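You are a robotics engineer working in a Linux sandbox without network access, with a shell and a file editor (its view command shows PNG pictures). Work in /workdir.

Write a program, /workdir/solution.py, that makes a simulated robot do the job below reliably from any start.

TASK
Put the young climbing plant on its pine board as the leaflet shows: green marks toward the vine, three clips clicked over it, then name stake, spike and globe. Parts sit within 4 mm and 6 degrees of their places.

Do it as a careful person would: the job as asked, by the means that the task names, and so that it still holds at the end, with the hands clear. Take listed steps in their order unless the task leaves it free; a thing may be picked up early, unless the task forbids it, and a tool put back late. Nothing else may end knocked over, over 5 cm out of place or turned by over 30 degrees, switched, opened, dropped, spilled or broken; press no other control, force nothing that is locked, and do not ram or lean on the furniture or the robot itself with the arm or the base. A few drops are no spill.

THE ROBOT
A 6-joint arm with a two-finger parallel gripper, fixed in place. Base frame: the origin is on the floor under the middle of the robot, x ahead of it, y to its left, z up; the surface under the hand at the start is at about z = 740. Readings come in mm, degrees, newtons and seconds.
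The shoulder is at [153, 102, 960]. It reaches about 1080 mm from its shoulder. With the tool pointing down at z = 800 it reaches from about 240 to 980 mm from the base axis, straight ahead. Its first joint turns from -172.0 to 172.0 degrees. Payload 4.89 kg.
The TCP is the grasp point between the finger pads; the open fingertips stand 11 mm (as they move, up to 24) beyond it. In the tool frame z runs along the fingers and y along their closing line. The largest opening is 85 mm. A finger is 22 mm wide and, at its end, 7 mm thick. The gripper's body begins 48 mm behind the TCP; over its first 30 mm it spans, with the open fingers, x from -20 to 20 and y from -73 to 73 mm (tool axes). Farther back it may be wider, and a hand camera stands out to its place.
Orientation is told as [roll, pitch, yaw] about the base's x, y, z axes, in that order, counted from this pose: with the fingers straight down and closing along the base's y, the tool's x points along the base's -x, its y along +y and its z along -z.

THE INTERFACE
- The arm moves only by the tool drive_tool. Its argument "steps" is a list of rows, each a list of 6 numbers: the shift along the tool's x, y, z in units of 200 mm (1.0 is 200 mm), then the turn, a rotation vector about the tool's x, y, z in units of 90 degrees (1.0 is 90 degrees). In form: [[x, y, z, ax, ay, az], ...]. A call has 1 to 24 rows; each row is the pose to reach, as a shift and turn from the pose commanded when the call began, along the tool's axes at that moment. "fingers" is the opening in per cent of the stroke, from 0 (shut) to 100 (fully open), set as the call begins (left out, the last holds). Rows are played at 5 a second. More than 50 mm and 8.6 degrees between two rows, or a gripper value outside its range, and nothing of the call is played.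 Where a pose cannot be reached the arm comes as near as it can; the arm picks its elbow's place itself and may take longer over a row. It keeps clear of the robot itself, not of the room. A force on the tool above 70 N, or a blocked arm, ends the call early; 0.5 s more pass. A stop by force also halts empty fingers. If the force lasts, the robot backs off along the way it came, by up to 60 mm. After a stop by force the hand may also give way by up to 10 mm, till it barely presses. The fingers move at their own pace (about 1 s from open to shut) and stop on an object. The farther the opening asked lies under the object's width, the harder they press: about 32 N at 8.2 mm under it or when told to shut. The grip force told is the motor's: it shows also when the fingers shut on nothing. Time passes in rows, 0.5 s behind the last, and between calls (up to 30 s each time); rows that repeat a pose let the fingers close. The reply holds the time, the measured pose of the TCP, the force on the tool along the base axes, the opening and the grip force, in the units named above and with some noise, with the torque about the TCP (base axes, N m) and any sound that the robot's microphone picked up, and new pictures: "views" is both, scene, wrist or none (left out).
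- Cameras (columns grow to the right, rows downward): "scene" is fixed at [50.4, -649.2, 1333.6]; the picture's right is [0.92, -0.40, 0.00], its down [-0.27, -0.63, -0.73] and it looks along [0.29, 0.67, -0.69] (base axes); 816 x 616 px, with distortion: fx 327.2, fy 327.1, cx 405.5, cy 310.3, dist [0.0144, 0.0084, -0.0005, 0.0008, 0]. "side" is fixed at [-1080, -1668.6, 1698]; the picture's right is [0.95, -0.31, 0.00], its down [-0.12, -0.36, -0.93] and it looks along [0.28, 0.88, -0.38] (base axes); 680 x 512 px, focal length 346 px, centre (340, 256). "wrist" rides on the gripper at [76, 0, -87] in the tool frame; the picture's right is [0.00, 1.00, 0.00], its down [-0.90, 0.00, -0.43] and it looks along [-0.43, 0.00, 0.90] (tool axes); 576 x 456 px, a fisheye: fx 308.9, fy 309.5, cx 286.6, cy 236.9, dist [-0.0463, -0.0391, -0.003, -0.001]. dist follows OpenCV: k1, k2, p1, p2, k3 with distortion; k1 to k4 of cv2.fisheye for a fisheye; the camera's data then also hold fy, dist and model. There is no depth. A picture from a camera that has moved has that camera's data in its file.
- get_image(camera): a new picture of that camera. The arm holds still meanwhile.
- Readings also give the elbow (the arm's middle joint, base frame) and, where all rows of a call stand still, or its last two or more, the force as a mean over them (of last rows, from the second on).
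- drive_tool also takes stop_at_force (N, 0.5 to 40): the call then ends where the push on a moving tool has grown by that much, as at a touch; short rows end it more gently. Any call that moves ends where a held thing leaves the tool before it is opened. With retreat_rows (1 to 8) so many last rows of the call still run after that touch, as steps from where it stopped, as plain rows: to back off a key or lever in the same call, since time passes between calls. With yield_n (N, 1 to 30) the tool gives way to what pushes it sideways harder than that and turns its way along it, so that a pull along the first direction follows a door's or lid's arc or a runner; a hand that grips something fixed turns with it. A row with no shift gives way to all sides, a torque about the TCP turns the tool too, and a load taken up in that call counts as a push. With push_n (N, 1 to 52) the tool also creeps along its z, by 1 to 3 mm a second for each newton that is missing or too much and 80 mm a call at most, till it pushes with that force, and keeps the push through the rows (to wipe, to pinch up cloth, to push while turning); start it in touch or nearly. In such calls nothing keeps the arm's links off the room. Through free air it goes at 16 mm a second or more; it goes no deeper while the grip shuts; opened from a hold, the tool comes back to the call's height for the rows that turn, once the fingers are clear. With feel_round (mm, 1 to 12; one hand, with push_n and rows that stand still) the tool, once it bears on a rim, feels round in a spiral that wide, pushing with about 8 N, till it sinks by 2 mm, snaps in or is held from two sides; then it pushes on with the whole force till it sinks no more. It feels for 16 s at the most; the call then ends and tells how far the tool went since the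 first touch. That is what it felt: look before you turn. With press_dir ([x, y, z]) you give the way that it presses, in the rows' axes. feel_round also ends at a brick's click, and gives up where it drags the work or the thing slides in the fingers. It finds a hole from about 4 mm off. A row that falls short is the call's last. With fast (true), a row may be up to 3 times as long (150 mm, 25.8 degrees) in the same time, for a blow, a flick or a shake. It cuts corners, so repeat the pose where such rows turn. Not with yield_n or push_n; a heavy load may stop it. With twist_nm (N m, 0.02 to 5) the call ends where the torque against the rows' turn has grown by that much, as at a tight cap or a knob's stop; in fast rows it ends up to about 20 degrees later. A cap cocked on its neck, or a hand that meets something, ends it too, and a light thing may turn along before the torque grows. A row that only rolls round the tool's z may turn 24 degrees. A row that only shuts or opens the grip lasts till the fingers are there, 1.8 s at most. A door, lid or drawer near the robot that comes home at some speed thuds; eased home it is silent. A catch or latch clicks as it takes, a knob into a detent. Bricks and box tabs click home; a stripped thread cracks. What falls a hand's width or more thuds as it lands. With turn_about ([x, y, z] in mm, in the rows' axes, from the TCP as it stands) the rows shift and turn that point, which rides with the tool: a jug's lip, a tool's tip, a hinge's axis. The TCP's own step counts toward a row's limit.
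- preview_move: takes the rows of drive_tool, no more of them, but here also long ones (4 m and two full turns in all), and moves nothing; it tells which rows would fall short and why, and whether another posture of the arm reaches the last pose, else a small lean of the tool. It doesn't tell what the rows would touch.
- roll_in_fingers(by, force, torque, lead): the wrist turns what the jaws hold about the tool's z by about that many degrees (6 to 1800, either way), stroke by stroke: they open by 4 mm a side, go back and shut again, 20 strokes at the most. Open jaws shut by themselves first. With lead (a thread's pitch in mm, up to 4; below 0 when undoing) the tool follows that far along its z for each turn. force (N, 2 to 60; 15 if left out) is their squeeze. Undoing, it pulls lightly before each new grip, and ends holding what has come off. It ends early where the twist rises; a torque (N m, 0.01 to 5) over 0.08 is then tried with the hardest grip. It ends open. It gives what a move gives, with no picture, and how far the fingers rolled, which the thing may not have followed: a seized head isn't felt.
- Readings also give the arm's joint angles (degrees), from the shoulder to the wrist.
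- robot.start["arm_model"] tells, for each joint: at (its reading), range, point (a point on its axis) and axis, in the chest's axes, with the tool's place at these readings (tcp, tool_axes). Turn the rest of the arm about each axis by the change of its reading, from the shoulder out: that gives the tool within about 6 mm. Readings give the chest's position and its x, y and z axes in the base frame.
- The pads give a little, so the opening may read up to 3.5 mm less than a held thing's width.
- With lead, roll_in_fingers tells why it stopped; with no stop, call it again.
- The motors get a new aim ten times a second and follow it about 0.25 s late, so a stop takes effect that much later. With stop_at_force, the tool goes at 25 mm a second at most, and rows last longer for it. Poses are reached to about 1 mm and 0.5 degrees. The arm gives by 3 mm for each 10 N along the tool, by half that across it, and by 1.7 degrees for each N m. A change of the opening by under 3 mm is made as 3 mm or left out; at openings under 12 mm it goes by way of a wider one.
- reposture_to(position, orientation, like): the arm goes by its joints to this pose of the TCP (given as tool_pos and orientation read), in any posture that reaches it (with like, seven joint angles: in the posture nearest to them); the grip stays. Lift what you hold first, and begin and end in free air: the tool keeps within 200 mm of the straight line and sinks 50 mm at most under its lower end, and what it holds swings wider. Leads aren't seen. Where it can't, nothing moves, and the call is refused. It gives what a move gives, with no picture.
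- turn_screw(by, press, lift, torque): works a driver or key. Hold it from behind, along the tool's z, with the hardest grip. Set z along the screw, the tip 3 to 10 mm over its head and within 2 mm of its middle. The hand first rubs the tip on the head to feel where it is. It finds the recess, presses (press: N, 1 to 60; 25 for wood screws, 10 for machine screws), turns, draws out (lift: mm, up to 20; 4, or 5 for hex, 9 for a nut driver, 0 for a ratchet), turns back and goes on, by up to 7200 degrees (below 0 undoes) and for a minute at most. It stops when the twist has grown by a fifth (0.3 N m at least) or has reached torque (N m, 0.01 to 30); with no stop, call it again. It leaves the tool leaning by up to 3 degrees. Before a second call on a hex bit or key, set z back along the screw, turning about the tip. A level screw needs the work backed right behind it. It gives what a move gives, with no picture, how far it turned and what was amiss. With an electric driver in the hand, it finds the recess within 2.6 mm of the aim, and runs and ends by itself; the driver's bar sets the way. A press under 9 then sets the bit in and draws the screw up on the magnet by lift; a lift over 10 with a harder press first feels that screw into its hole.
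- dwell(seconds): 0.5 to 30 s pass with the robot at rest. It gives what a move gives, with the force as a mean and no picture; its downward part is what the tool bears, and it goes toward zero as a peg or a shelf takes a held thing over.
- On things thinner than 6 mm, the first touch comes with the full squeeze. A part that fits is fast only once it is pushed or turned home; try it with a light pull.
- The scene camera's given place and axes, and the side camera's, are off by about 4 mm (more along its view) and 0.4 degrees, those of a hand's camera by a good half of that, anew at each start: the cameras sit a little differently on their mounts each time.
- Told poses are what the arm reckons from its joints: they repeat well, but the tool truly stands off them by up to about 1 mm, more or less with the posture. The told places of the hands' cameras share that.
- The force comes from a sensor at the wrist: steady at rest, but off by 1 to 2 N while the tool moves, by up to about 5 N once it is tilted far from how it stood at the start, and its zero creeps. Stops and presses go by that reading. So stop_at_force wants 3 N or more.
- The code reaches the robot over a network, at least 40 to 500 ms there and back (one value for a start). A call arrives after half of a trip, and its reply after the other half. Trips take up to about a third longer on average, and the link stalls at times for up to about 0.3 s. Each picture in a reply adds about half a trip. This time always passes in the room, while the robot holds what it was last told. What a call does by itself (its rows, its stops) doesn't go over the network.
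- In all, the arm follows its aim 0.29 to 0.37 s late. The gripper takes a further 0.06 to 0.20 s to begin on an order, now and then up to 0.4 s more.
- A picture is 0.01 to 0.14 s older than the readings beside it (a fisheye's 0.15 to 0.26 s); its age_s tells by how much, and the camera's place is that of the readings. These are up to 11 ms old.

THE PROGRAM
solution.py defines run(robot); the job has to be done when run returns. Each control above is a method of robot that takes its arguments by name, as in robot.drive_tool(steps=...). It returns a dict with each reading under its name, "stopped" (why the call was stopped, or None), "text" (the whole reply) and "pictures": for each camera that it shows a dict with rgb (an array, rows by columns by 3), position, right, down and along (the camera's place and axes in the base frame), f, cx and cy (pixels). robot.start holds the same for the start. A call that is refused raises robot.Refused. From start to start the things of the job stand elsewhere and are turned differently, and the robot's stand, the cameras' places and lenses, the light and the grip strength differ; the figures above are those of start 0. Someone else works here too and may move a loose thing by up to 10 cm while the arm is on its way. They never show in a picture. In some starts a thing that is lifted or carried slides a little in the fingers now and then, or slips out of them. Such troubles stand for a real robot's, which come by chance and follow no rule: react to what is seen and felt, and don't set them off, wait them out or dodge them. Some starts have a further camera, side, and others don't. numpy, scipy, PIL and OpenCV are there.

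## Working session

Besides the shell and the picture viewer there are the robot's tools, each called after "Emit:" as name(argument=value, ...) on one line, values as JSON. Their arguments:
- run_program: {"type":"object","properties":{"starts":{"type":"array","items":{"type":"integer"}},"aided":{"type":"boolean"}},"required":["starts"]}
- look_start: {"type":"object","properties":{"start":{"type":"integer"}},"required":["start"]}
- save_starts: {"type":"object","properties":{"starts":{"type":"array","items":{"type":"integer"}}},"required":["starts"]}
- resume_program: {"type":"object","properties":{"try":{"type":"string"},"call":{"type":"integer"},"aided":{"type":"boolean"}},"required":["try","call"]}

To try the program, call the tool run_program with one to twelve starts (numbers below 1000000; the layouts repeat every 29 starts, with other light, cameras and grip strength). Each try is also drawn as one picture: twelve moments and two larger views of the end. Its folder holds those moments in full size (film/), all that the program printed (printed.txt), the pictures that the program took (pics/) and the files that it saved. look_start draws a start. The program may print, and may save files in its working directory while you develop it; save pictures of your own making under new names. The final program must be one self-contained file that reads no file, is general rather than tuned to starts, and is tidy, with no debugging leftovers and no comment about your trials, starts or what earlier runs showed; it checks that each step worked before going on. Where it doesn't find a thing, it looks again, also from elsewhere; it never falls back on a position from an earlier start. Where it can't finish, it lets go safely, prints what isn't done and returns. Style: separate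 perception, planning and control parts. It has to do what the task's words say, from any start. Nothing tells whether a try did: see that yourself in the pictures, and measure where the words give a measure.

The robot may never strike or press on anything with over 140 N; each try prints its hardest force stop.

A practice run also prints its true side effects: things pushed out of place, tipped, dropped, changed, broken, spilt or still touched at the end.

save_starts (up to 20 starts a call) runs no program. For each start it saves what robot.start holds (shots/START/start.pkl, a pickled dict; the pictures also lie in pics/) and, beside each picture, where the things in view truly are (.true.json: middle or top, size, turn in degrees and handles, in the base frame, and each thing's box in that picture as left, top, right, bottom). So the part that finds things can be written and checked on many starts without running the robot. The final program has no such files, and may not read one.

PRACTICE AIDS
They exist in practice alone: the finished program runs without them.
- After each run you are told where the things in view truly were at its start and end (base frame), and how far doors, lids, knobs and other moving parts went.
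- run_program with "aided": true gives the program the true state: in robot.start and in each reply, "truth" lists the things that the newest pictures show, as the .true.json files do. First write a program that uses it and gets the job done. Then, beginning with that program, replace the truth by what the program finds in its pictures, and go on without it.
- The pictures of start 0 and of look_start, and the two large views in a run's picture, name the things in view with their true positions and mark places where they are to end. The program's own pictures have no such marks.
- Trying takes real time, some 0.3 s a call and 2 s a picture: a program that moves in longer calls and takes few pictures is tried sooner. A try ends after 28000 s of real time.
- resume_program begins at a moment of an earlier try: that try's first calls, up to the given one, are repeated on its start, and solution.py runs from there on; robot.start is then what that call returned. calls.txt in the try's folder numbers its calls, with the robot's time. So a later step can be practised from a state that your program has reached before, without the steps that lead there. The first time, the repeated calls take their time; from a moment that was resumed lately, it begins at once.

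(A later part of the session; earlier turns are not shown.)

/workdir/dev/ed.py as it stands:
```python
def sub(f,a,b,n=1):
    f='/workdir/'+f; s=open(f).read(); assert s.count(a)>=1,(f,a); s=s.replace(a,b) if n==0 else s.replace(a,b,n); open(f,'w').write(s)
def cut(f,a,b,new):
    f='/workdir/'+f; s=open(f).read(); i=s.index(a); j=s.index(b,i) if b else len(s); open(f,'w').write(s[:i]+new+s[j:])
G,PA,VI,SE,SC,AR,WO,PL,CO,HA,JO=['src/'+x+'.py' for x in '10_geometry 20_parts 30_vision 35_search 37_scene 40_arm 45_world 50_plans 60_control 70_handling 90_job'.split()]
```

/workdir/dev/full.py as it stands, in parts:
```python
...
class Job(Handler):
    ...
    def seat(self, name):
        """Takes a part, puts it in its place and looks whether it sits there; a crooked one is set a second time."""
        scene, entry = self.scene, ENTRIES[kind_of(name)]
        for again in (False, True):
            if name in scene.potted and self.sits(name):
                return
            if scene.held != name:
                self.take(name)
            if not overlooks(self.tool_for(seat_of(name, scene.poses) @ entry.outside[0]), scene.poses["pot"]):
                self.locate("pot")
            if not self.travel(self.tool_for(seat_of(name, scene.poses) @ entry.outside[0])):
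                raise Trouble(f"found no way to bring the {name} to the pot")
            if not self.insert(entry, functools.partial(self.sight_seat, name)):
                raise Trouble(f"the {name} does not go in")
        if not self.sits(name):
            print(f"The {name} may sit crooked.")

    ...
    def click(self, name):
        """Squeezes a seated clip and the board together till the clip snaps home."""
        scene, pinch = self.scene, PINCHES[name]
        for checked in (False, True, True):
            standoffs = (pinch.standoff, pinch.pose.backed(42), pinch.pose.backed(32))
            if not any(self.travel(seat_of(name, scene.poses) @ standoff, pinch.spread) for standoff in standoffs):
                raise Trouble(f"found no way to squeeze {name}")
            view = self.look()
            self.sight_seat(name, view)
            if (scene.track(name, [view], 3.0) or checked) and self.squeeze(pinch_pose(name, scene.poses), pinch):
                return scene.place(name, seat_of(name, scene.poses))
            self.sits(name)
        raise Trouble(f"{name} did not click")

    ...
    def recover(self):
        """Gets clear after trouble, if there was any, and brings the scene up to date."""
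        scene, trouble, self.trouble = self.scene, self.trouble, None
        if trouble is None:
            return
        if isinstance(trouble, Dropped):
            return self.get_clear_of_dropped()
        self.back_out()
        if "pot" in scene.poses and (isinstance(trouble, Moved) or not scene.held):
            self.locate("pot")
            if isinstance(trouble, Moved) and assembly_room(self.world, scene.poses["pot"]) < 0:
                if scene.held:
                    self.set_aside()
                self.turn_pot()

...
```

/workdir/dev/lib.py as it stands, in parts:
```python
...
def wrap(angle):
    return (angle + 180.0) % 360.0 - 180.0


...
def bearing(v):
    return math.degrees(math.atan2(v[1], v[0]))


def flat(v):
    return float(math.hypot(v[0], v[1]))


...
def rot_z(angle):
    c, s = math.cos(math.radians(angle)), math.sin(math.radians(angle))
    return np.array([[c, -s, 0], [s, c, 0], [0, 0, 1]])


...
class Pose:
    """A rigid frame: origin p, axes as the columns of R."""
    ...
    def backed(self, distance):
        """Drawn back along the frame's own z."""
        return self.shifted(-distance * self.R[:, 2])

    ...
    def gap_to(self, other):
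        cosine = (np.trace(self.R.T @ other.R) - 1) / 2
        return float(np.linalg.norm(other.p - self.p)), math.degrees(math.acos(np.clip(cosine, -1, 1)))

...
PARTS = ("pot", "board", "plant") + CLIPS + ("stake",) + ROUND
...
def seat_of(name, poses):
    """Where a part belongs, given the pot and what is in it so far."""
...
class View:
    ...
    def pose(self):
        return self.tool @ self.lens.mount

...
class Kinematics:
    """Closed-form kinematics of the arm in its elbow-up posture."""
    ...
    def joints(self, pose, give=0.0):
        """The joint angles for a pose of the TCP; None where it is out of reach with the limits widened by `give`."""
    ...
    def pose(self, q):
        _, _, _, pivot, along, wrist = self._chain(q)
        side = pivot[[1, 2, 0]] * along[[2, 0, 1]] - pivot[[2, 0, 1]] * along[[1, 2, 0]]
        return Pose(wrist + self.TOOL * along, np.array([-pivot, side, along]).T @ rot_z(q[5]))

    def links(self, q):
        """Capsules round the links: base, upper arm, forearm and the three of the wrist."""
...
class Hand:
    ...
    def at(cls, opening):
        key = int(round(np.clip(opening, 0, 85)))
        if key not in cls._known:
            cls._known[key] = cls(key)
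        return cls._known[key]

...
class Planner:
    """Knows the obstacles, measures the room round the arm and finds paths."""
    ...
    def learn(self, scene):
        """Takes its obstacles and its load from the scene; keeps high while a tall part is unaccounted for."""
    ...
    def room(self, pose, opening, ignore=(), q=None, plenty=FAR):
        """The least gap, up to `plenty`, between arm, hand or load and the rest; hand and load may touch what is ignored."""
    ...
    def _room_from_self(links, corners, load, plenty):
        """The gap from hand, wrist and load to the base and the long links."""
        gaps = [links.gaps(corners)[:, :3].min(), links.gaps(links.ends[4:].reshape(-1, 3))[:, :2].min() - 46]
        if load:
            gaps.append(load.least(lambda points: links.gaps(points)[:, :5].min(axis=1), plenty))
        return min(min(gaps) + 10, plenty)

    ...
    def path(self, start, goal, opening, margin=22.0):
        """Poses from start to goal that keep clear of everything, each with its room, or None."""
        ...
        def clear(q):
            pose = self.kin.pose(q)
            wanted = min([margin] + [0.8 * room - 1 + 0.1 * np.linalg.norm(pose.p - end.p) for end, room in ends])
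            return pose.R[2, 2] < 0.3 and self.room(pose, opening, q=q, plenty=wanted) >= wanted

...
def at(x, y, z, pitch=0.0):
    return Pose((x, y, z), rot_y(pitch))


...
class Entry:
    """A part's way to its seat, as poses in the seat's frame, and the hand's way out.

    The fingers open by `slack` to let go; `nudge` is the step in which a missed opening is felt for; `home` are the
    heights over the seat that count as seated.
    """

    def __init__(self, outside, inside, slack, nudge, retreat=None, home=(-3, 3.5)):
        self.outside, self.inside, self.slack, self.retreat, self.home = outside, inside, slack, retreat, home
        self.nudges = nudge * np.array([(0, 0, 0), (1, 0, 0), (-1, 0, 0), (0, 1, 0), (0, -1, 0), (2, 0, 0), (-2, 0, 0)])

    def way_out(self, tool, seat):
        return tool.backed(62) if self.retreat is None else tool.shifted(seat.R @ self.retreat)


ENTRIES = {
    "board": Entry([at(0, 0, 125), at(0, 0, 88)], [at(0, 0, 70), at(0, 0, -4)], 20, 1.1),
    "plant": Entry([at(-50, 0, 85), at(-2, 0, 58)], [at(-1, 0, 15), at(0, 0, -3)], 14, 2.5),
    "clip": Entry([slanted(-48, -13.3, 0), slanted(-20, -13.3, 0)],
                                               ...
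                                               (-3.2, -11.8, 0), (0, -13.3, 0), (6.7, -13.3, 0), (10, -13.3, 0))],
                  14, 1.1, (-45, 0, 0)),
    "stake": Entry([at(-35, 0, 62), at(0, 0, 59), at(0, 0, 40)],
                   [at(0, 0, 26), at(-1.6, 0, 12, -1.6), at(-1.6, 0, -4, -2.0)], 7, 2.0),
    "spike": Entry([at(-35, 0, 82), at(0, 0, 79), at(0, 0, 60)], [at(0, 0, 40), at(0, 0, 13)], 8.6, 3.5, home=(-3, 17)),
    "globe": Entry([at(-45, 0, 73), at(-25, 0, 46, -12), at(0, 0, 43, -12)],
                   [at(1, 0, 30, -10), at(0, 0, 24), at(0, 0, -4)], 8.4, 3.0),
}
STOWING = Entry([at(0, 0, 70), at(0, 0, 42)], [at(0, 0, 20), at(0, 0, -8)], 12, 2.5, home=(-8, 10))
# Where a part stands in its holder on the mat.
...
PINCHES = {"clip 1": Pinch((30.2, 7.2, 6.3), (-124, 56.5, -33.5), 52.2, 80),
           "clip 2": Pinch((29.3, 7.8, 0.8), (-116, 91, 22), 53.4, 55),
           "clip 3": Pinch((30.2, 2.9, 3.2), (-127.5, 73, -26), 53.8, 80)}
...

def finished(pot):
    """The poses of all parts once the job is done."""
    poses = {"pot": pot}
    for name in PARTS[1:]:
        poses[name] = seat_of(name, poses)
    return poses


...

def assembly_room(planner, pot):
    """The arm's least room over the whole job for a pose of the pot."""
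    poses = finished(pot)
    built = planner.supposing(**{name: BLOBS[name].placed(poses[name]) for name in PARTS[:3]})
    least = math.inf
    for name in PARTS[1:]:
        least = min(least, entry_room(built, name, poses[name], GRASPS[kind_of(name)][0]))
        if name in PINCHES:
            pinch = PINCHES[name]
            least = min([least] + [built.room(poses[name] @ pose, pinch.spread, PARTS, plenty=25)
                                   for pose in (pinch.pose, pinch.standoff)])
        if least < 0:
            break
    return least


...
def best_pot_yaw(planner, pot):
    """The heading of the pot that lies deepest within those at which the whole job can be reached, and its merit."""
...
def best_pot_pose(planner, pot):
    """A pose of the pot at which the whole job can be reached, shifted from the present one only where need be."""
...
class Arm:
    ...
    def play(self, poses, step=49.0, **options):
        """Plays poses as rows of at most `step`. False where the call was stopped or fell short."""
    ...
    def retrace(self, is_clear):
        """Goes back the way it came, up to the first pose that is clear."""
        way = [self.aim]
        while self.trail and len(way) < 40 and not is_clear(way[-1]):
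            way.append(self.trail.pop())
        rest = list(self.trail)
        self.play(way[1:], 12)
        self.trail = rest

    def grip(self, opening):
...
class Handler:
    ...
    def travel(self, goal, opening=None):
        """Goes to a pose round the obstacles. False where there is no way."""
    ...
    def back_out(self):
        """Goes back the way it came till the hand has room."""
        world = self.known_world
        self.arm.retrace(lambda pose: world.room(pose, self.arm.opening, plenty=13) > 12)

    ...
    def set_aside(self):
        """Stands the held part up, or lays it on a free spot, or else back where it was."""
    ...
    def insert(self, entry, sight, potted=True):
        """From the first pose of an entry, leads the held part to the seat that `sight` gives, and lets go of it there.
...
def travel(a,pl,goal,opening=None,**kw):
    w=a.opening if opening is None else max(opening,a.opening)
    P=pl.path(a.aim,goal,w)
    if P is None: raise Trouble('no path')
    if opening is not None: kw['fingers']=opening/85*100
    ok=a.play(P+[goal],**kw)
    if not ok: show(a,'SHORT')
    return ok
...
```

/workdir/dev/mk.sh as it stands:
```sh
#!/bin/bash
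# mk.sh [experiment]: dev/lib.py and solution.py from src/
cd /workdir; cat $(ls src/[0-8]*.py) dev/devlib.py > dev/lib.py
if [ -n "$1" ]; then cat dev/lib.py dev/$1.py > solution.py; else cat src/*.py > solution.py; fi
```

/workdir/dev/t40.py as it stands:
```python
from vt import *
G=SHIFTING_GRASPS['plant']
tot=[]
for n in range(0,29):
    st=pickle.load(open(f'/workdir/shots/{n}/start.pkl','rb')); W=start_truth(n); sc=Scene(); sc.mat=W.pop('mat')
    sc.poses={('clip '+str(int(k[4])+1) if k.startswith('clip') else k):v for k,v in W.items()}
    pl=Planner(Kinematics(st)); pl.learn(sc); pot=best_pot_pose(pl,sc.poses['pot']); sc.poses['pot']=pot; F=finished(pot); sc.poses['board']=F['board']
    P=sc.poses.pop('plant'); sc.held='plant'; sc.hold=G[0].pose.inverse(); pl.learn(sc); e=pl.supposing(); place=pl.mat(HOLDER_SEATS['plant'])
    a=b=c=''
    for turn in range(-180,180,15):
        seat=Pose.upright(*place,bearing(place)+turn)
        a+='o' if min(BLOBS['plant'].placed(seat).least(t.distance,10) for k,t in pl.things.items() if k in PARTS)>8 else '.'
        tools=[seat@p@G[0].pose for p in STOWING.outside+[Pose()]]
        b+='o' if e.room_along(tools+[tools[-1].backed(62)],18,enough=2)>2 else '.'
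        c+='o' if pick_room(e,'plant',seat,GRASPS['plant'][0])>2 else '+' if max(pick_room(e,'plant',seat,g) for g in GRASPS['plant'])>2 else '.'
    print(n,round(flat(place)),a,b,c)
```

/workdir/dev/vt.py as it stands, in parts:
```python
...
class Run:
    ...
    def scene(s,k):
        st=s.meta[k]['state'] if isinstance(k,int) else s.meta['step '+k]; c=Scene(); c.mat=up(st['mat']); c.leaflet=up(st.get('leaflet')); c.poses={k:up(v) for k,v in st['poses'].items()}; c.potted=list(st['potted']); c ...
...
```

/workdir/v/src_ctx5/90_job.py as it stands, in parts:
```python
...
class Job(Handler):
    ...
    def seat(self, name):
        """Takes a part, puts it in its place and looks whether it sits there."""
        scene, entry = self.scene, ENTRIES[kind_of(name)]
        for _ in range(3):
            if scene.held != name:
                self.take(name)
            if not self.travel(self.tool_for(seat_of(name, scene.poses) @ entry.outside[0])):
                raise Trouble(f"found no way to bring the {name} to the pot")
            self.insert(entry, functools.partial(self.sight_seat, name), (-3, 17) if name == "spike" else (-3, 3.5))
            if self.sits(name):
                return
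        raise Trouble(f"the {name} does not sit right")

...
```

```bash
cd /workdir; cat dev/lg.sh; grep -n "clip 1" runs/078_start119/printed.txt | head; sed -n '/===== clip 1/,$p' runs/078_start119/printed.txt | cut -c1-210 | head -70
```

```text
#!/bin/bash
# lg.sh RUN [from to]: the log without the routine lines
python3 - "$@" <<'P'
import sys,glob,re
for d in sorted(glob.glob(f'/workdir/runs/{sys.argv[1]}'+('' if 'start' in sys.argv[1] else '*'))):
    print('##',d.split('/')[-1]); lo,hi=(int(sys.argv[2]),int(sys.argv[3])) if len(sys.argv)>3 else (None,None)
    for l in open(d+'/printed.txt'):
        l=l.rstrip(); m=re.match(r'\[(\d+) ',l)
        if lo is not None:
            if m: k=int(m.group(1))
            if lo<=k<=hi: print(l[:150])
            continue
        e=re.search(r'e\[([^\]]*)\] y(-?[\d.]+)',l); big=e and (max(abs(float(x)) for x in e.group(1).split())>(3.2 if 'plant' not in l else 5) or abs(float(e.group(2)))>3)
        odd=' move ' in l and (('heard' in l and 'snap' not in l) or ('stopped' in l and 'insert' not in l))
        if not m or big or odd or re.search(r' NO |FAILED|SITS.*False|END|PICK .* s\d',l): print(l[:150])
P
6:[13 37s] find clip 1 ok 0.84/66 e[-2.7 -2.8 -0.1] y-0.5 t90/90 find_bench
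24:[31 104s] track clip 1 ok 0.99/157 e[-1.4 -0.2 -0.3] y0.5 t90/90 look_closely<locate
25:[31 104s] PICK clip 1 s8 tilt 0 room 11
28:[34 112s] track clip 1 ok 0.88/142 e[-0.6  1.5 -1.4] y0.3 t90/90 pick<pick
31:[41 122s] weigh clip 1 0.92/134 e[-0.3  0.9  0.4] y0.6 t90/90 d [ 0.8 -0.1  2.1  0.1 -0.2  0.4] pick<pick
33:[44 132s] weigh clip 1 0.97/134 e[-1.  -1.3 -0.2] y0.8 t90/90 d [ 0.8 -0.1  2.1  0.1 -0.2  0.4] put_down<set_aside
88:[123 283s] ===== clip 1 cpu 76
90:[126 292s] track clip 1 ok 0.91/155 e[-0.5  0.2 -0.4] y-0.6 t90/90 look_closely<locate
91:[126 292s] PICK clip 1 0 tilt 0 room 20
94:[129 299s] track clip 1 ok 0.9/148 e[-0.1 -0.1 -0.7] y-0.1 t90/90 pick<pick
[123 283s] ===== clip 1 cpu 76
[126 292s] track spike ok 0.99/149 e[-0.6 -1.1  0. ] y0.0 t0/0 follow<look_at
[126 292s] track clip 1 ok 0.91/155 e[-0.5  0.2 -0.4] y-0.6 t90/90 look_closely<locate
[126 292s] PICK clip 1 0 tilt 0 room 20
[127 295s]  move grip<travel<pick F [-0.3 -0.6  2. ] w 26.2 g 0.0 p [769.8, -339.2, 840.3] 
[128 299s]  move travel<pick<pick F [ 2.2 -2.1 -0.3] w 26.2 g 0.1 p [701.4, -377.5, 818.9] 
[129 299s] track clip 1 ok 0.9/148 e[-0.1 -0.1 -0.7] y-0.1 t90/90 pick<pick
[133 305s]  move line<pick<pick F [ 1.7 -1.6 -0.3] w 26.2 g 0.1 p [738.2, -352.5, 774.7] 
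[134 308s]  move grip<pick<pick F [ 1.4 -1.6  0.1] w 12.2 g 44.9 p [738.1, -352.6, 774.8] 
[136 310s] weigh clip 1 0/0 e[ 0.3 -0.1 -0.4] y-0.4 t90/90 d [ 0.   0.  -0.2  0.   0.   0. ] pick<pick
[138 313s] weigh clip 1 0/0 e[ 0.  -0.4 -0.9] y0.3 t90/90 d [ 0.   0.  -0.2  0.   0.   0. ] insert<seat
[138 313s] track pot ok 0.89/172 e[1.  0.3 0. ] y0.6 t0/0 sight_seat<insert
[138 313s] track board ok 0.9/34 e[ 0.2  1.1 -0.9] y0.6 t90/90 sight_seat<insert
[142 318s] weigh clip 1 0/0 e[ 0.5 -0.4 -0.4] y-0.3 t89/90 d [ 0.   0.  -0.4  0.   0.3  0. ] insert<seat
[142 318s] track pot ok 0.89/192 e[0.9 0.2 0.3] y0.6 t0/0 sight_seat<insert
[142 318s] track board ok 0.89/32 e[ 0.1  1.6 -0.7] y0.6 t90/90 sight_seat<insert
[146 324s]  move line<insert<seat F [ 0.3 -2.7  0.8] w 12.2 g 44.7 p [760.2, -106.5, 942.8] 
[147 326s]  move line<insert<seat F [ 0.5 -3.3  1.3] w 12.2 g 44.5 p [761.6, -97.9, 943.3] 
[148 327s]  move line<insert<seat F [ 1.7 -2.   1.2] w 12.2 g 44.8 p [757.7, -97.5, 943.2] 
[149 328s]  move line<insert<seat F [ 2.1 -2.9  0.7] w 12.2 g 45.2 p [751.8, -95.3, 943.3] 
[150 330s]  move line<insert<seat F [ 1.4 -2.5  0.5] w 12.2 g 44.7 p [746.9, -94.0, 943.2] 
[151 331s]  move line<insert<seat F [ 1.6 -2.8  0.8] w 12.2 g 45.0 p [748.5, -92.6, 943.4] stopped in row 2: the force on the tool changed by as much as was aske
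[152 331s] weigh clip 1 0/0 e[ 0.6  0.1 -1.2] y-0.4 t87/89 d [ 0.   0.  -2.4  0.   3.6  0. ] is_home<insert
[152 331s] track pot ok 0.87/195 e[0.9 0.2 0.4] y0.6 t0/0 sight_seat<is_home
[152 331s] track board ok 0.89/28 e[ 0.2  0.2 -0.4] y0.7 t90/89 sight_seat<is_home
[159 340s] weigh clip 1 0/0 e[-0.2  0.4 -1.7] y-0.5 t85/89 d [ 0.   0.  -3.5  0.   5.4  0. ] insert<seat
[159 340s] track pot ok 0.89/192 e[0.7 0.3 0.3] y0.6 t0/0 sight_seat<insert
[159 340s] track board ok 0.92/32 e[ 0.4  1.8 -0.6] y0.7 t90/90 sight_seat<insert
[163 347s]  move line<insert<seat F [ 0.7 -1.9  0.8] w 12.2 g 44.9 p [761.5, -106.8, 943.4] 
[164 348s]  move line<insert<seat F [ 2.1 -3.3  1. ] w 12.2 g 44.5 p [762.1, -99.2, 943.1] 
[165 350s]  move line<insert<seat F [ 1.6 -3.2  0.8] w 12.2 g 44.4 p [758.3, -98.3, 943.4] 
[166 352s]  move line<insert<seat F [ 1.9 -2.   1.2] w 12.2 g 44.6 p [752.5, -97.3, 943.5] 
[167 353s]  move line<insert<seat F [ 1.9 -3.1  0.9] w 12.2 g 45.4 p [747.2, -95.3, 943.2] 
[168 354s]  move line<insert<seat F [ 1.3 -2.6  0.2] w 12.2 g 45.1 p [749.6, -91.4, 943.0] 
[169 356s]  move line<insert<seat F [ 1.2 -3.3  1.8] w 12.2 g 44.5 p [750.3, -84.9, 944.1] stopped in row 3: the force on the tool changed by as much as was aske
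[170 356s] weigh clip 1 0/0 e[ 0.4  4.1 -3.7] y-0.3 t84/94 d [ 0.   0.  -7.4  0.  11.7  0. ] is_home<insert
[170 356s] track pot ok 0.87/200 e[0.5 0.5 0.7] y0.6 t0/0 sight_seat<is_home
[170 356s] track board ok 0.83/34 e[ 0.6  1.9 -0.2] y0.6 t90/90 sight_seat<is_home
[178 367s] weigh clip 1 0/0 e[ 0.3  4.4 -3.5] y-0.1 t84/93 d [ 0.   0.  -6.9  0.  10.8  0. ] insert<seat
[178 367s] track pot ok 0.9/190 e[0.8 0.5 0.2] y0.6 t0/0 sight_seat<insert
[178 367s] track board ok 0.88/30 e[-0.4  1.4 -0.8] y0.6 t90/90 sight_seat<insert
[182 374s]  move line<insert<seat F [ 0.3 -2.8  1. ] w 12.2 g 45.2 p [760.5, -112.3, 943.0] 
[183 375s]  move line<insert<seat F [ 1.5 -3.4  1.3] w 12.2 g 44.3 p [761.9, -103.4, 942.8] 
[184 376s]  move line<insert<seat F [ 1.7 -3.3  1.6] w 12.2 g 44.4 p [757.0, -103.0, 942.6] 
[185 378s]  move line<insert<seat F [ 1.4 -3.1  0.6] w 12.2 g 44.9 p [752.1, -101.4, 943.2] 
[186 380s]  move line<insert<seat F [ 2.  -3.1  0.8] w 12.2 g 44.4 p [746.7, -100.3, 943.6] 
[187 381s]  move line<insert<seat F [ 1.1 -3.6 -0.1] w 12.2 g 44.9 p [748.1, -97.1, 943.4] 
[188 383s]  move line<insert<seat F [ 1.8 -6.2  0.6] w 12.2 g 44.3 p [748.9, -91.7, 943.9] 
[189 384s]  move line<insert<seat F [ 0.9 -5.9  1.6] w 12.2 g 44.7 p [749.8, -87.5, 943.0] 
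[190 384s] weigh clip 1 0/0 e[ 1.3  4.6 -3.5] y-0.3 t89/99 d [ 0.   0.  -7.4  0.  11.7  0. ] is_home<insert
[190 384s] track pot ok 0.95/154 e[ 0.6  1.  -0.6] y0.0 t2/2 sight_seat<is_home
[190 384s] track board ok 0.89/36 e[ 0.2  2.  -0.7] y0.0 t87/87 sight_seat<is_home
[200 398s] weigh clip 1 0/0 e[ 0.5  4.4 -3.6] y-0.4 t89/99 d [ 0.   0.  -7.6  0.  12.   0. ] insert<seat
[200 398s] track pot ok 0.91/139 e[0.7 0.7 0.2] y0.1 t0/0 sight_seat<insert
[200 398s] track board ok 0.83/41 e[ 0.5  1.2 -0.5] y0.1 t89/89 sight_seat<insert
[204 405s]  move line<insert<seat F [ 1.  -2.6  1.8] w 12.2 g 45.1 p [760.8, -104.0, 944.2] 
[205 406s]  move line<insert<seat F [ 1.8 -3.5  1.4] w 12.2 g 45.0 p [762.4, -95.0, 944.4] 
[206 408s]  move line<insert<seat F [ 1.6 -3.5  1.6] w 12.2 g 45.0 p [758.0, -94.9, 944.2] 
[207 409s]  move line<insert<seat F [ 2.7 -2.9  0.5] w 12.2 g 45.5 p [752.0, -93.0, 944.2] 
[208 411s]  move line<insert<seat F [ 3.3 -3.2  0.9] w 12.2 g 44.7 p [746.2, -91.9, 943.9] 
[209 412s]  move line<insert<seat F [ 1.2 -4.4  0.6] w 12.2 g 44.9 p [748.7, -88.8, 943.8] 
[210 414s]  move line<insert<seat F [ 1.1 -5.3  0.5] w 12.2 g 45.1 p [748.7, -82.5, 944.3] 
[211 415s]  move line<insert<seat F [ 0.7 -6.2  0.6] w 12.2 g 44.4 p [749.2, -79.9, 944.8] 
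[212 415s] weigh clip 1 0/0 e[ 0.4  4.5 -3.6] y-0.0 t90/100 d [ 0.   0.  -7.6  0.  12.   0. ] is_home<insert
[212 415s] track pot ok 0.71/172 e[ 1.1  4.  -0.8] y0.4 t0/1 sight_seat<is_home
[212 415s] track board ok 0.89/36 e[ 0.5 -0.3 -0.4] y0.4 t89/88 sight_seat<is_home
[222 429s] weigh clip 1 0/0 e[ 1.   5.1 -3. ] y0.1 t90/100 d [ 0.   0.  -7.6  0.  12.   0. ] insert<seat
[222 429s] track pot ok 0.9/171 e[ 1.1  2.4 -0.2] y0.3 t0/0 sight_seat<insert
[222 429s] track board ok 0.79/39 e[ 0.8  0.7 -1. ] y0.2 t89/89 sight_seat<insert
[226 435s]  move line<insert<seat F [ 1.5 -3.2  1.4] w 12.2 g 44.8 p [764.1, -95.0, 943.3] 
```

```bash
cd /workdir; sed -n '/===== clip 2/,$p' runs/078_start113/printed.txt | cut -c1-210 | head -60; python3 v/t43.py 2>&1 | tail -30
```

```text
[157 362s] ===== clip 2 cpu 81
[160 374s] track clip 2 ok 0.97/155 e[-0.6 -0.1 -0.2] y-0.3 t90/90 look_closely<locate
[160 374s] PICK clip 2 0 tilt 0 room 20
[161 378s]  move grip<travel<pick F [0.8 0.1 1.1] w 25.6 g 0.1 p [454.3, -429.4, 839.0] 
[163 382s] track clip 3 ok 0.94/185 e[ 0.6  0.4 -0.9] y0.1 t90/90 follow<pick
[163 382s] track clip 2 ok 0.95/144 e[-0.5 -0.4 -0.2] y0.2 t90/90 pick<pick
[167 389s]  move line<pick<pick F [ 0.5  1.1 -0.5] w 25.6 g 0.0 p [417.2, -427.1, 774.7] 
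[168 391s]  move grip<pick<pick F [ 0.3  1.4 -0.3] w 12.0 g 30.7 p [417.1, -427.1, 774.7] 
[169 393s]  move line<pick<pick F [ 0.5  0.9 -1.4] w 0.0 g 25.0 p [416.8, -426.9, 823.7] stopped in row 5: the held thing left the tool; the commanded pose is now the measured one
clip 2: it slipped out of the fingers
[170 395s]  move grip<get_clear_of_dropped<recover F [ 0.6  1.  -1.6] w 26.0 g 0.0 p [416.8, -426.9, 823.9] 
[184 425s] find clip 2 ok 0.93/171 e[ 0.3 -0.1 -0.4] y0.1 t90/90 refind<search
[186 430s] track clip 2 ok 0.96/156 e[ 0.1  0.1 -0.2] y-0.3 t90/90 look_closely<locate
[186 430s] PICK clip 2 0 tilt 0 room 20
[187 433s]  move grip<travel<pick F [0.5 0.3 0.6] w 26.4 g 0.1 p [456.0, -428.3, 840.3] 
[189 438s] track clip 2 ok 0.98/144 e[ 0.2 -0.1 -0.3] y0.1 t90/90 pick<pick
[193 444s]  move line<pick<pick F [ 0.4  1.1 -1. ] w 26.4 g 0.0 p [419.6, -426.6, 775.5] 
[194 446s]  move grip<pick<pick F [ 0.4  0.8 -0.7] w 12.0 g 30.6 p [419.5, -426.6, 775.6] 
[196 448s] weigh clip 2 0/0 e[ 0.1 -0.2 -0.3] y-0.9 t89/90 d [ 0.   0.  -0.6  0.   0.   0. ] pick<pick
[198 452s] weigh clip 2 0/0 e[ 0.2 -0.1 -0.2] y-0.3 t89/88 d [ 0.   0.  -0.6  0.   0.   0. ] insert<seat
[198 452s] track pot ok 0.84/178 e[0.9 0.7 0.9] y0.3 t0/0 sight_seat<insert
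[198 452s] track board ok 0.86/61 e[ 1.5  0.6 -0.3] y0.3 t90/90 sight_seat<insert
[202 456s] weigh clip 2 0/0 e[-0.1  0.  -0.1] y-0.5 t90/89 d [ 0.   0.  -0.6  0.   0.   0. ] insert<seat
[202 456s] track pot ok 0.87/186 e[0.8 1.1 1. ] y0.2 t0/0 sight_seat<insert
[202 456s] track board ok 0.86/55 e[ 1.1  0.5 -0.3] y0.1 t90/90 sight_seat<insert
[206 462s]  move line<insert<seat F [-0.1  1.4 -0.2] w 12.0 g 30.7 p [579.6, -232.4, 1013.5] 
[207 464s]  move line<insert<seat F [ 0.2  0.8 -0.2] w 12.0 g 30.5 p [583.7, -225.3, 1013.6] 
[208 465s]  move line<insert<seat F [ 0.3  0.9 -0.1] w 12.0 g 31.4 p [579.9, -222.9, 1013.6] 
[209 467s]  move line<insert<seat F [ 0.7  1.2 -0.2] w 12.0 g 30.9 p [575.1, -220.6, 1013.6] 
[210 468s]  move line<insert<seat F [ 0.6  1.2 -0.4] w 12.0 g 31.2 p [571.5, -217.1, 1013.3] 
[211 470s]  move line<insert<seat F [-0.8 -0.5 -0.1] w 12.0 g 30.9 p [573.5, -215.3, 1013.7] 
[212 471s]  move line<insert<seat F [-1.1 -1.   0.7] w 12.0 g 30.8 p [576.8, -209.2, 1014.1] 
[213 472s]  move line<insert<seat F [-1.2 -0.9 -0.9] w 12.0 g 31.1 p [577.9, -206.3, 1013.5] 
[214 472s] weigh clip 2 0/0 e[ 0.2 -0.1 -0.3] y0.4 t85/85 d [ 0.   0.  -3.6  0.   4.8  0. ] is_home<insert
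[214 472s] track pot ok 0.78/201 e[0.9 2.5 0.1] y0.3 t0/1 sight_seat<is_home
[214 472s] track board ok 0.81/50 e[ 0.2 -0.5  0.5] y0.3 t89/88 sight_seat<is_home
[224 486s] weigh clip 2 0/0 e[ 0.6 -0.   0.4] y-0.4 t85/85 d [ 0.   0.  -3.6  0.   4.8  0. ] insert<seat
[224 486s] track pot ok 0.85/185 e[0.9 1.2 0.7] y0.6 t0/0 sight_seat<insert
[224 486s] track board ok 0.75/52 e[ 0.6  0.9 -0.4] y0.5 t89/89 sight_seat<insert
[228 492s]  move line<insert<seat F [ 0.   1.5 -0.6] w 12.0 g 30.4 p [569.1, -218.2, 1014.2] 
[229 494s]  move line<insert<seat F [ 0.3  1.  -0.5] w 12.0 g 30.9 p [574.8, -210.5, 1014.2] 
[230 495s]  move line<insert<seat F [ 0.3  1.3 -0.9] w 12.0 g 31.1 p [571.1, -209.2, 1014.3] 
[231 497s]  move line<insert<seat F [ 0.3  1.1 -0.6] w 12.0 g 30.9 p [567.0, -204.7, 1014.2] 
[232 498s]  move line<insert<seat F [ 0.1  1.3 -0.9] w 12.0 g 31.2 p [563.4, -200.9, 1014.0] 
[233 500s]  move line<insert<seat F [ 0.1  1.1 -1. ] w 12.0 g 30.5 p [566.5, -199.1, 1013.8] 
[234 501s]  move line<insert<seat F [-0.4  0.9  2.1] w 12.0 g 30.8 p [570.5, -194.2, 1014.1] 
[235 502s]  move line<insert<seat F [-1.6 -1.7  2.5] w 12.0 g 30.7 p [571.6, -192.9, 1014.6] 
[236 502s] weigh clip 2 0/0 e[0.3 0.5 0.1] y-0.4 t90/89 d [ 0.   0.  -3.6  0.   4.8  0. ] is_home<insert
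[236 502s] track pot ok 0.89/189 e[1.1 1.5 0.2] y0.4 t0/0 sight_seat<is_home
[236 502s] track board ok 0.86/58 e[ 0.9  1.  -0.2] y0.5 t89/88 sight_seat<is_home
[237 505s]  move grip<release<insert F [-0.1  1.1 -0.9] w 26.0 g 0.1 p [570.8, -193.7, 1014.6] 
[239 507s] track pot ok 0.86/191 e[1.2 1.3 0.9] y0.4 t0/0 sits<seat
[239 507s] track board ok 0.75/100 e[ 1.2  0.9 -0.3] y0.4 t90/90 sits<seat
[239 507s] track clip 2 ok 0.94/78 e[ 1.4  1.9 -1.1] y0.2 t89/90 sits<seat
[239 507s] SITS clip 2 True [0.9 1.3]
[240 516s]  move travel<click<fit_clip F [ 0.3 -1.1 -2.5] w 64.0 g 0.0 p [656.6, -48.1, 1091.9] 
clip 2: the arm was held up
[245 532s] track pot ok 0.83/179 e[0.8 0.8 0.8] y0.4 t0/0 look_closely<locate
[247 536s] track pot ok 0.86/187 e[ 0.8 -0.1  1.2] y0.3 t0/0 look_closely<locate
[248 538s]  move grip<travel<click F [ 0.7  0.9 -0.7] w 64.0 g 0.1 p [512.2, -219.6, 936.6] 
/workdir/v/t43.py:23: RuntimeWarning: Mean of empty slice.
  ok=np.array(ok); print(len(ok),'true rel, err at home, err before, pitch'); print(ok.mean(0)); print(ok.std(0)); print(ok.min(0)); print(ok.max(0))
numpy/_core/_methods.py:144: RuntimeWarning: invalid value encountered in scalar divide
  ret = ret.dtype.type(ret / rcount)
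numpy/_core/_methods.py:222: RuntimeWarning: Degrees of freedom <= 0 for slice
  ret = _var(a, axis=axis, dtype=dtype, out=out, ddof=ddof,
numpy/_core/_methods.py:180: RuntimeWarning: invalid value encountered in divide
  arrmean = um.true_divide(arrmean, div, out=arrmean,
numpy/_core/_methods.py:214: RuntimeWarning: invalid value encountered in scalar divide
  ret = ret.dtype.type(ret / rcount)
0 true rel, err at home, err before, pitch
nan
nan
Traceback (most recent call last):
  File "/workdir/v/t43.py", line 23, in <module>
    ok=np.array(ok); print(len(ok),'true rel, err at home, err before, pitch'); print(ok.mean(0)); print(ok.std(0)); print(ok.min(0)); print(ok.max(0))
                                                                                                                           ~~~~~~^^^
ValueError: zero-size array to reduction operation minimum which has no identity
```

```bash
cd /workdir; cat v/t40.py; python3 v/t40.py 052 053 054 057 058 063 078 2>&1 | tail -70 | cut -c1-170
```

```text
import glob,re,sys
for d in sorted(sum((glob.glob(f'/workdir/runs/{r}_*') for r in sys.argv[1:]),[])):
    out=[];cur=None
    for l in open(d+'/printed.txt'):
        m=re.search(r'===== (clip \d|\w+)',l)
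        if m: cur=m.group(1); out.append([cur,[],0])
        if 'is_home<insert' in l and 'weigh' in l:
            m=re.search(r'\[(\d+) .* e\[([^\]]*)\] y(\S+) t(\d+)/(\d+) d \[([^\]]*)\]',l)
            out[-1][1].append(f"@{m.group(1)} t{m.group(4)}/{m.group(5)} dr{float(m.group(6).split()[4]):.0f}")
        if 'stopped in row' in l and 'insert' in l and cur.startswith('clip'): out[-1][1].append('stop')
    print(d.split('/')[-1],' | '.join(' '.join(o[1][:7]) for o in out if o[0].startswith('clip')))
052_start1 @131 t90/90 dr-0 | @176 t89/88 dr1
052_start10 @175 t89/89 dr3 | @247 t89/87 dr2 @269 t90/88 dr2 | @343 t90/90 dr2
052_start11 @111 t89/90 dr1 | @179 t90/91 dr1 | @246 t87/89 dr-3
052_start12 @128 t89/89 dr2 | @174 t90/92 dr1 | @227 t89/90 dr1
052_start3 @153 t90/88 dr6 @175 t90/88 dr6 @197 t89/88 dr6 @219 t89/88 dr6 @241 t89/88 dr6 | @288 t90/90 dr3 | @355 t88/92 dr0
052_start4 @133 t90/90 dr0 | @203 t89/90 dr3 | @276 t89/92 dr1
052_start7 @168 t90/89 dr2 | @214 t89/91 dr1 | @281 t90/92 dr2
052_start9 @132 t90/91 dr1 | @195 t90/92 dr2 | @258 t90/90 dr-0
053_start13 @133 t90/91 dr0 | @179 t89/90 dr0 @201 t89/90 dr0 | @269 t89/90 dr0
053_start14 @161 t90/90 dr0 | @206 t89/90 dr0 | @253 t90/90 dr0
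053_start15 stop @135 t90/88 dr2 @155 t90/88 dr3 | stop @208 t89/87 dr2 | @277 t90/87 dr2 @299 t90/88 dr2 @321 t90/88 dr2 @343 t89/88 dr2
053_start16 @150 t90/90 dr1 | @197 t89/90 dr0 | @243 t89/90 dr1
053_start17 @136 t89/90 dr0 | @179 t89/91 dr0 | @232 t89/91 dr0
053_start18 @172 t90/90 dr0 | @218 t89/89 dr0 | @264 t90/91 dr1
053_start19 @153 t90/90 dr0 | @198 t89/89 dr0 | @269 t90/91 dr0
053_start20 @136 t89/90 dr1 | @182 t89/90 dr1 | @247 t90/90 dr2
054_start21 @238 t90/90 dr0 | @328 t89/90 dr0 | @393 t89/90 dr0
054_start22 @232 t90/90 dr0 | @320 t89/89 dr1 | @398 t89/90 dr1
054_start23 @192 t90/90 dr0 | @261 t89/90 dr0 | @306 t90/91 dr1
054_start24 stop @192 t89/90 dr1 @212 t89/90 dr1 |  | @367 t90/91 dr1
057_start25 @146 t90/90 dr0 | @221 t89/91 dr0 | @288 t89/90 dr0
057_start26 @220 t90/90 dr0 | @344 t90/90 dr0 | @410 t89/91 dr0
057_start27 @138 t89/90 dr0 | @235 t89/91 dr0 | @282 t89/90 dr1
057_start28 @155 t90/90 dr0 | @252 t90/91 dr0 | stop @327 t89/89 dr2
058_start0 
058_start10 
058_start2 
058_start21 
058_start23 
058_start24 
063_start100 @162 t90/90 dr0 | @209 t90/90 dr0 | @254 t90/90 dr0
063_start101 @159 t89/90 dr1 | @205 t88/90 dr2 | @271 t90/91 dr1
063_start102 @135 t89/90 dr0 | @188 t89/89 dr0 | @256 t89/90 dr5
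063_start103 @149 t89/91 dr0 | @195 t90/90 dr1 | @241 t90/90 dr0
063_start104 @161 t90/90 dr0 | @253 t89/89 dr1 | @314 t90/91 dr0
063_start105 @152 t89/91 dr1 | @198 t90/91 dr1 | @263 t89/91 dr1
063_start106 @154 t90/90 dr0 | @199 t89/91 dr0 | @269 t90/90 dr0
063_start107 @138 t90/91 dr2 | @183 t90/90 dr0 | @248 t90/90 dr1
063_start108 @154 t90/90 dr0 | @202 t89/91 dr0 | @266 t90/90 dr0
063_start109 stop @182 t85/90 dr5 | @248 t90/91 dr1 | @315 t90/90 dr0
063_start110 @112 t90/90 dr0 | @159 t90/90 dr0 | @204 t90/90 dr0
063_start111 @134 t89/88 dr0 | stop @180 t89/89 dr2 | stop @247 t89/90 dr0
078_start112 @152 t89/90 dr0 | @198 t89/89 dr0 | @265 t89/91 dr0
078_start113 @142 t89/90 dr0 | @214 t85/85 dr5 @236 t90/89 dr5
078_start114 @138 t90/89 dr0 | @184 t89/90 dr0 | @229 t90/90 dr0
078_start115 @151 t89/90 dr2 | @198 t90/91 dr1 | @271 t90/91 dr0
078_start116 @130 t90/90 dr0 | @176 t89/91 dr0 | @247 t90/90 dr0
078_start117 @111 t89/90 dr0 | @156 t90/91 dr0 | stop @224 t90/91 dr0
078_start118 @165 t89/91 dr5 | stop @230 t90/91 dr0 | @298 t90/90 dr0
078_start119 stop @152 t87/89 dr4 stop @170 t84/94 dr12 @190 t89/99 dr12 @212 t90/100 dr12 @234 t89/100 dr12
078_start120 @133 t90/91 dr1 | @201 t90/91 dr1 | @268 t90/90 dr0
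078_start121 @112 t89/90 dr0 | @158 t89/90 dr1 | @239 t90/87 dr6
078_start122 @152 t89/89 dr0 | @201 t90/90 dr0 | @246 t90/91 dr4
078_start123 @160 t90/89 dr0 | @205 t89/90 dr1 | @271 t90/90 dr0
```

```bash
cd /workdir; cp -r src v/src_078; cat > /tmp/e.py <<'E'
from ed import *
# nudges
sub(PL,'''    The fingers open by `slack` to let go; `nudge` is the step in which a missed opening is felt for; `home` are the
    heights over the seat that count as seated.
    """

    def __init__(self, outside, inside, slack, nudge, retreat=None, home=(-3, 3.5)):
        self.outside, self.inside, self.slack, self.retreat, self.home = outside, inside, slack, retreat, home
        self.nudges = nudge * np.array([(0, 0, 0), (1, 0, 0), (-1, 0, 0), (0, 1, 0), (0, -1, 0), (2, 0, 0), (-2, 0, 0)])
''','''    The fingers open by `slack` to let go; `nudges` are the shifts with which the opening is felt for; `home` are the
    heights over the seat that count as seated.
    """

    def __init__(self, outside, inside, slack, nudges, retreat=None, home=(-3, 3.5)):
        self.outside, self.inside, self.slack, self.nudges = outside, inside, slack, nudges
        self.retreat, self.home = retreat, home
''')
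sub(PL,'''ENTRIES = {
''','''AROUND = np.array([(0, 0, 0), (1, 0, 0), (-1, 0, 0), (0, 1, 0), (0, -1, 0), (2, 0, 0), (-2, 0, 0)])
ENTRIES = {
''')
sub(PL,'20, 1.1),','20, 1.1 * AROUND),'); sub(PL,'14, 2.5),','14, 2.5 * AROUND),'); sub(PL,'14, 1.1, (-45','14, (0 * Z, 0.9 * Z), (-45')
sub(PL,'7, 2.0),','7, 2.0 * AROUND),'); sub(PL,'''[at(0, 0, 40), at(0, 0, 13)], 8.6, 3.5, home''','''
                   [at(0, 0, 40), at(0, 0, 13)], 8.6, 3.5 * AROUND, home'''); sub(PL,'at(0, 0, 60)], \n','at(0, 0, 60)],\n')
sub(PL,'8.4, 3.0),','8.4, 3.0 * AROUND),'); sub(PL,'12, 2.5, home','12, 2.5 * AROUND, home')
# remaining steps
sub(PL,'''def assembly_room(planner, pot):
    """The arm's least room over the whole job for a pose of the pot."""''','''def assembly_room(planner, pot, names=PARTS[1:]):
    """The arm's least room while it puts in the named parts, for a pose of the pot."""''')
sub(PL,'''    least = math.inf
    for name in PARTS[1:]:
        least = min(least, entry_room''','''    least = math.inf
    for name in names:
        least = min(least, entry_room''')
sub(JO,'''            if isinstance(trouble, Moved) and assembly_room(self.world, scene.poses["pot"]) < 0:
''','''            to_do = [name for name in PARTS[1:] if name not in self.done]
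            if "pot" in self.done and assembly_room(self.known_world, scene.poses["pot"], to_do) < 0:
''')
sub(JO,'''            if not self.insert(entry, functools.partial(self.sight_seat, name)):
                raise''','''            if not self.insert(entry, functools.partial(self.sight_seat, name)):
                self.back_out()
                self.set_aside()
                raise''')
sub(JO,'''        """Takes a part, puts it in its place and looks whether it sits there; a crooked one is set a second time."""''',
'''        """Takes a part, puts it in its place and looks whether it sits there.

        A crooked one is set a second time; one that won't go in is put down, to be taken afresh.
        """''')
sub(JO,'''            standoffs = (pinch.standoff, pinch.pose.backed(42), pinch.pose.backed(32))
            if not any(self.travel(seat_of(name, scene.poses) @ standoff, pinch.spread) for standoff in standoffs):
''','''            if not any(self.travel(standoff, pinch.spread) for standoff in pinch_standoffs(self.world, name, scene.poses)):
''')
sub(PL,'''def finished(pot):''','''def pinch_standoffs(planner, name, poses):
    """The poses within the arm's reach from which a clip's pinch can be begun, the farthest first."""
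    pinch, seat = PINCHES[name], seat_of(name, poses)
    standoffs = [seat @ pose for pose in (pinch.standoff, pinch.pose.backed(42), pinch.pose.backed(32))]
    return [pose for pose in standoffs if planner.room(pose, pinch.spread, PARTS, plenty=1) > -3]


def finished(pot):''')
# flange against the forearm
sub(WO,'''        gaps = [links.gaps(corners)[:, :3].min(), links.gaps(links.ends[4:].reshape(-1, 3))[:, :2].min() - 46]
''','''        wrist = links.gaps(links.ends[4:].reshape(-1, 3))
        gaps = [links.gaps(corners)[:, :3].min(), wrist[:, :2].min() - 46, wrist[-1, 2] - 59]
''')
sub(CO,'''        """Goes back the way it came, up to the first pose that is clear."""
        way = [self.aim]
        while self.trail and len(way) < 40 and not is_clear(way[-1]):
            way.append(self.trail.pop())
        rest = list(self.trail)
        self.play(way[1:], 12)
        self.trail = rest
''','''        """Goes back the way it came, leaving out its loops, up to the first pose that is clear."""
        way, trail = [self.aim], self.trail[-300:]
        while trail and len(way) < 40 and not is_clear(way[-1]):
            earliest = next((k for k, pose in enumerate(trail) if max(pose.gap_to(way[-1])) < 0.6), len(trail))
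            trail = trail[:max(earliest, 1)]
            way.append(trail.pop())
        self.play(way[1:], 12)
        self.trail = trail
''')
E
cd dev; PYTHONPATH=. python3 /tmp/e.py; cd ..; bash dev/mk.sh; grep -n "^PARTS" src/*; cat > v/t51.py <<'E'
import sys; sys.path.insert(0,'/workdir/dev')
from vt import *
R=Run('078_start113'); c=R.scene(239); K=Kinematics({'chest position':R.meta[239]['state']['hub'],'arm_model':{'point':[[0,0,0]]}}); P=Planner(K); P.learn(c)
pin=PINCHES['clip 2']; seat=seat_of('clip 2',c.poses)
for b in (0,20,32,42,55): t=seat@pin.pose.backed(b); print(b,K.joints(t),P.room(t,pin.spread,PARTS))
print(assembly_room(P,c.poses['pot']), best_pot_pose(P,c.poses['pot']).gap_to(c.poses['pot']))
import time
for d in sorted(glob.glob('/workdir/runs/0[67][38]_start*')):
    R=Run(d.split('/')[-1]); c=R.scene('board'); K.hub=R.meta['step board']['hub']; P.learn(c); pot=c.poses['pot']
    b=best_pot_pose(P,pot); print(d[-8:],pot.p.round(),round(pot.yaw-bearing(pot.p)),'room',round(assembly_room(P,pot)),[round(max(-99,assembly_room(P,pot@Pose(R=rot_z(t))))) for t in (-8,-4,4,8)],'best',np.round(b.gap_to(pot)),round(assembly_room(P,b)))
E
python3 v/t51.py
```

```text
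src/20_parts.py:25:PARTS = ("pot", "board", "plant") + CLIPS + ("stake",) + ROUND
0 [-10.37  44.   119.83 256.03 142.08  19.2 ] -8.84229317967879
20 [ -8.06  43.8  120.83 256.95 144.38  19.05] -6.255257094042548
32 [ -6.62  43.71 121.36 257.46 145.82  18.94] -8.627465516037518
42 [ -5.39  43.64 121.75 257.87 147.05  18.85] -10.606503252153303
55 [ -3.76  43.57 122.2  258.37 148.68  18.71] -13.176003074697817
-12.393670395280552 (0.0, 9.068816503897857)
start100 [ 804. -130.  748.] 90 room 25 [25, 25, 25, 25] best [0. 1.] 25
start101 [ 575. -262.  749.] 82 room 7 [-4, 1, 13, 20] best [0. 4.] 13
start102 [675.  44. 749.] 92 room 24 [11, 17, 25, 25] best [0. 0.] 24
start103 [610. 249. 749.] 93 room 21 [8, 14, 25, 25] best [0. 2.] 24
start104 [458. 501. 749.] 94 room 25 [13, 18, 25, 25] best [ 0. 10.] 25
start105 [ 508. -616.  749.] 86 room 25 [25, 25, 25, 25] best [0. 0.] 25
start106 [774. -58. 749.] 88 room 25 [20, 25, 25, 25] best [0. 7.] 25
start107 [768. -97. 748.] 88 room 25 [20, 25, 25, 25] best [0. 4.] 25
start108 [828. -86. 748.] 85 room 25 [16, 25, 25, 25] best [0. 1.] 25
start109 [625. -98. 748.] 85 room 8 [-3, 2, 14, -99] best [0. 1.] 10
start110 [734.   7. 748.] 89 room 25 [16, 22, 25, 25] best [0. 9.] 25
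start111 [709. -41. 749.] 120 room 25 [25, 25, 25, -99] best [0. 4.] 25Traceback (most recent call last):
  File "/workdir/v/t51.py", line 9, in <module>
    R=Run(d.split('/')[-1]); c=R.scene('board'); K.hub=R.meta['step board']['hub']; P.learn(c); pot=c.poses['pot']
                               ~~~~~~~^^^^^^^^^
  File "/workdir/dev/vt.py", line 58, in scene
    st=s.meta[k]['state'] if isinstance(k,int) else s.meta['step '+k]; c=Scene(); c.mat=up(st['mat']); c.leaflet=up(st.get('leaflet')); c.poses={k:up(v) for k,v in st['poses'].items()}; c.potted=list(st['potted']); c.held=st['held']; c.hold=up(st['hold']); return c
                                                    ~~~~~~^^^^^^^^^^^
KeyError: 'step board'
```

```bash
cd /workdir; cat > v/t52.py <<'E'
import sys; sys.path.insert(0,'/workdir/dev')
from vt import *
K=Kinematics({'chest position':[0,0,960],'arm_model':{'point':[[0,0,0]]}}); P=Planner(K); seen=set()
for d in sorted(glob.glob('/workdir/runs/0[5-7][2348]_start*'))[::-1]:
    n=int(d.split('start')[1])%29
    try: R=Run(d.split('/')[-1]); c=R.scene('pot')
    except Exception: continue
    if n in seen: continue
    seen.add(n); K.hub=R.meta['step pot']['hub']; P.learn(c); pot=c.poses['pot']
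    b=best_pot_pose(P,pot); print(n,d[-8:],pot.p.round(),round(flat(pot.p)),'best',np.round(b.gap_to(pot)),round(wrap(b.yaw-bearing(b.p))),'merit',round(best_pot_yaw(P,b)[1]),[round(max(-99,assembly_room(P,b@Pose(R=rot_z(t))))) for t in (-8,-4,0,4,8)],flush=True)
E
python3 v/t52.py | sort -n
```

```text
0 start116 [ 581. -281.  749.] 646 best [ 0. 62.] 86 merit 13 [4, 9, 16, 22, 25]
1 start117 [784.  34. 749.] 784 best [ 0. 28.] 98 merit 25 [25, 25, 25, 25, 25]
2 start118 [773. -79. 748.] 778 best [  0. 160.] 92 merit 25 [25, 25, 25, 25, 25]
3 start119 [750. -71. 748.] 753 best [ 0. 46.] 95 merit 25 [25, 25, 25, 25, 25]
4 start120 [750.  16. 749.] 750 best [  0. 136.] 104 merit 25 [25, 25, 25, 25, 25]
5 start121 [696. -25. 748.] 696 best [ 0. 54.] 101 merit 25 [25, 25, 25, 25, 25]
6 start122 [764.   0. 749.] 764 best [ 0. 65.] 95 merit 25 [25, 25, 25, 25, 25]
7 start123 [ 739. -163.  748.] 757 best [ 0. 11.] 95 merit 25 [25, 25, 25, 25, 25]
9 2_start9 [754. 243. 748.] 792 best [  0. 149.] 89 merit 14 [12, 14, 16, 16, 7]
10 _start10 [703. -35. 747.] 704 best [ 0. 51.] 101 merit 25 [25, 25, 25, 25, 25]
11 _start11 [797. -23. 749.] 798 best [0. 6.] 95 merit 25 [25, 25, 25, 25, 25]
12 _start12 [ 599. -198.  748.] 631 best [ 0. 33.] 86 merit 6 [0, 5, 12, 18, -99]
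13 start100 [ 806. -132.  748.] 816 best [  0. 151.] 89 merit 25 [25, 25, 25, 25, 25]
14 start101 [ 575. -260.  749.] 631 best [ 0. 61.] 86 merit 7 [1, 7, 13, 20, -99]
15 start102 [674.  44. 750.] 676 best [  0. 155.] 92 merit 21 [11, 17, 24, 25, 25]
16 start103 [611. 249. 749.] 660 best [  0. 141.] 95 merit 19 [12, 18, 25, 25, -99]
17 start104 [456. 501. 749.] 677 best [  0. 105.] 104 merit 25 [25, 25, 25, 25, 25]
18 start105 [ 509. -616.  749.] 799 best [ 0. 63.] 86 merit 25 [25, 25, 25, 25, 25]
19 start106 [774. -58. 748.] 776 best [  0. 149.] 95 merit 25 [25, 25, 25, 25, 25]
20 start107 [767. -96. 748.] 773 best [ 0. 43.] 95 merit 25 [25, 25, 25, 25, 25]
21 start108 [827. -85. 747.] 832 best [ 0. 35.] 86 merit 24 [19, 25, 25, 25, 25]
22 start109 [ 599. -106.  749.] 608 best [35. 46.] 86 merit 10 [0, 6, 12, 19, -99]
23 start110 [732.  10. 748.] 732 best [ 0. 54.] 98 merit 25 [25, 25, 25, 25, 25]
24 start111 [714. -43. 749.] 715 best [  0. 118.] 116 merit 25 [25, 25, 25, 25, 25]
25 start112 [745. -59. 747.] 748 best [ 0. 17.] 95 merit 25 [25, 25, 25, 25, 25]
26 start113 [ 584. -203.  749.] 618 best [ 35. 158.] 89 merit 17 [8, 14, 20, 25, -99]
27 start114 [759.   0. 748.] 759 best [  0. 132.] 95 merit 25 [25, 25, 25, 25, 25]
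28 start115 [596. 246. 749.] 644 best [0. 4.] 92 merit 15 [5, 11, 17, 24, -99]
```

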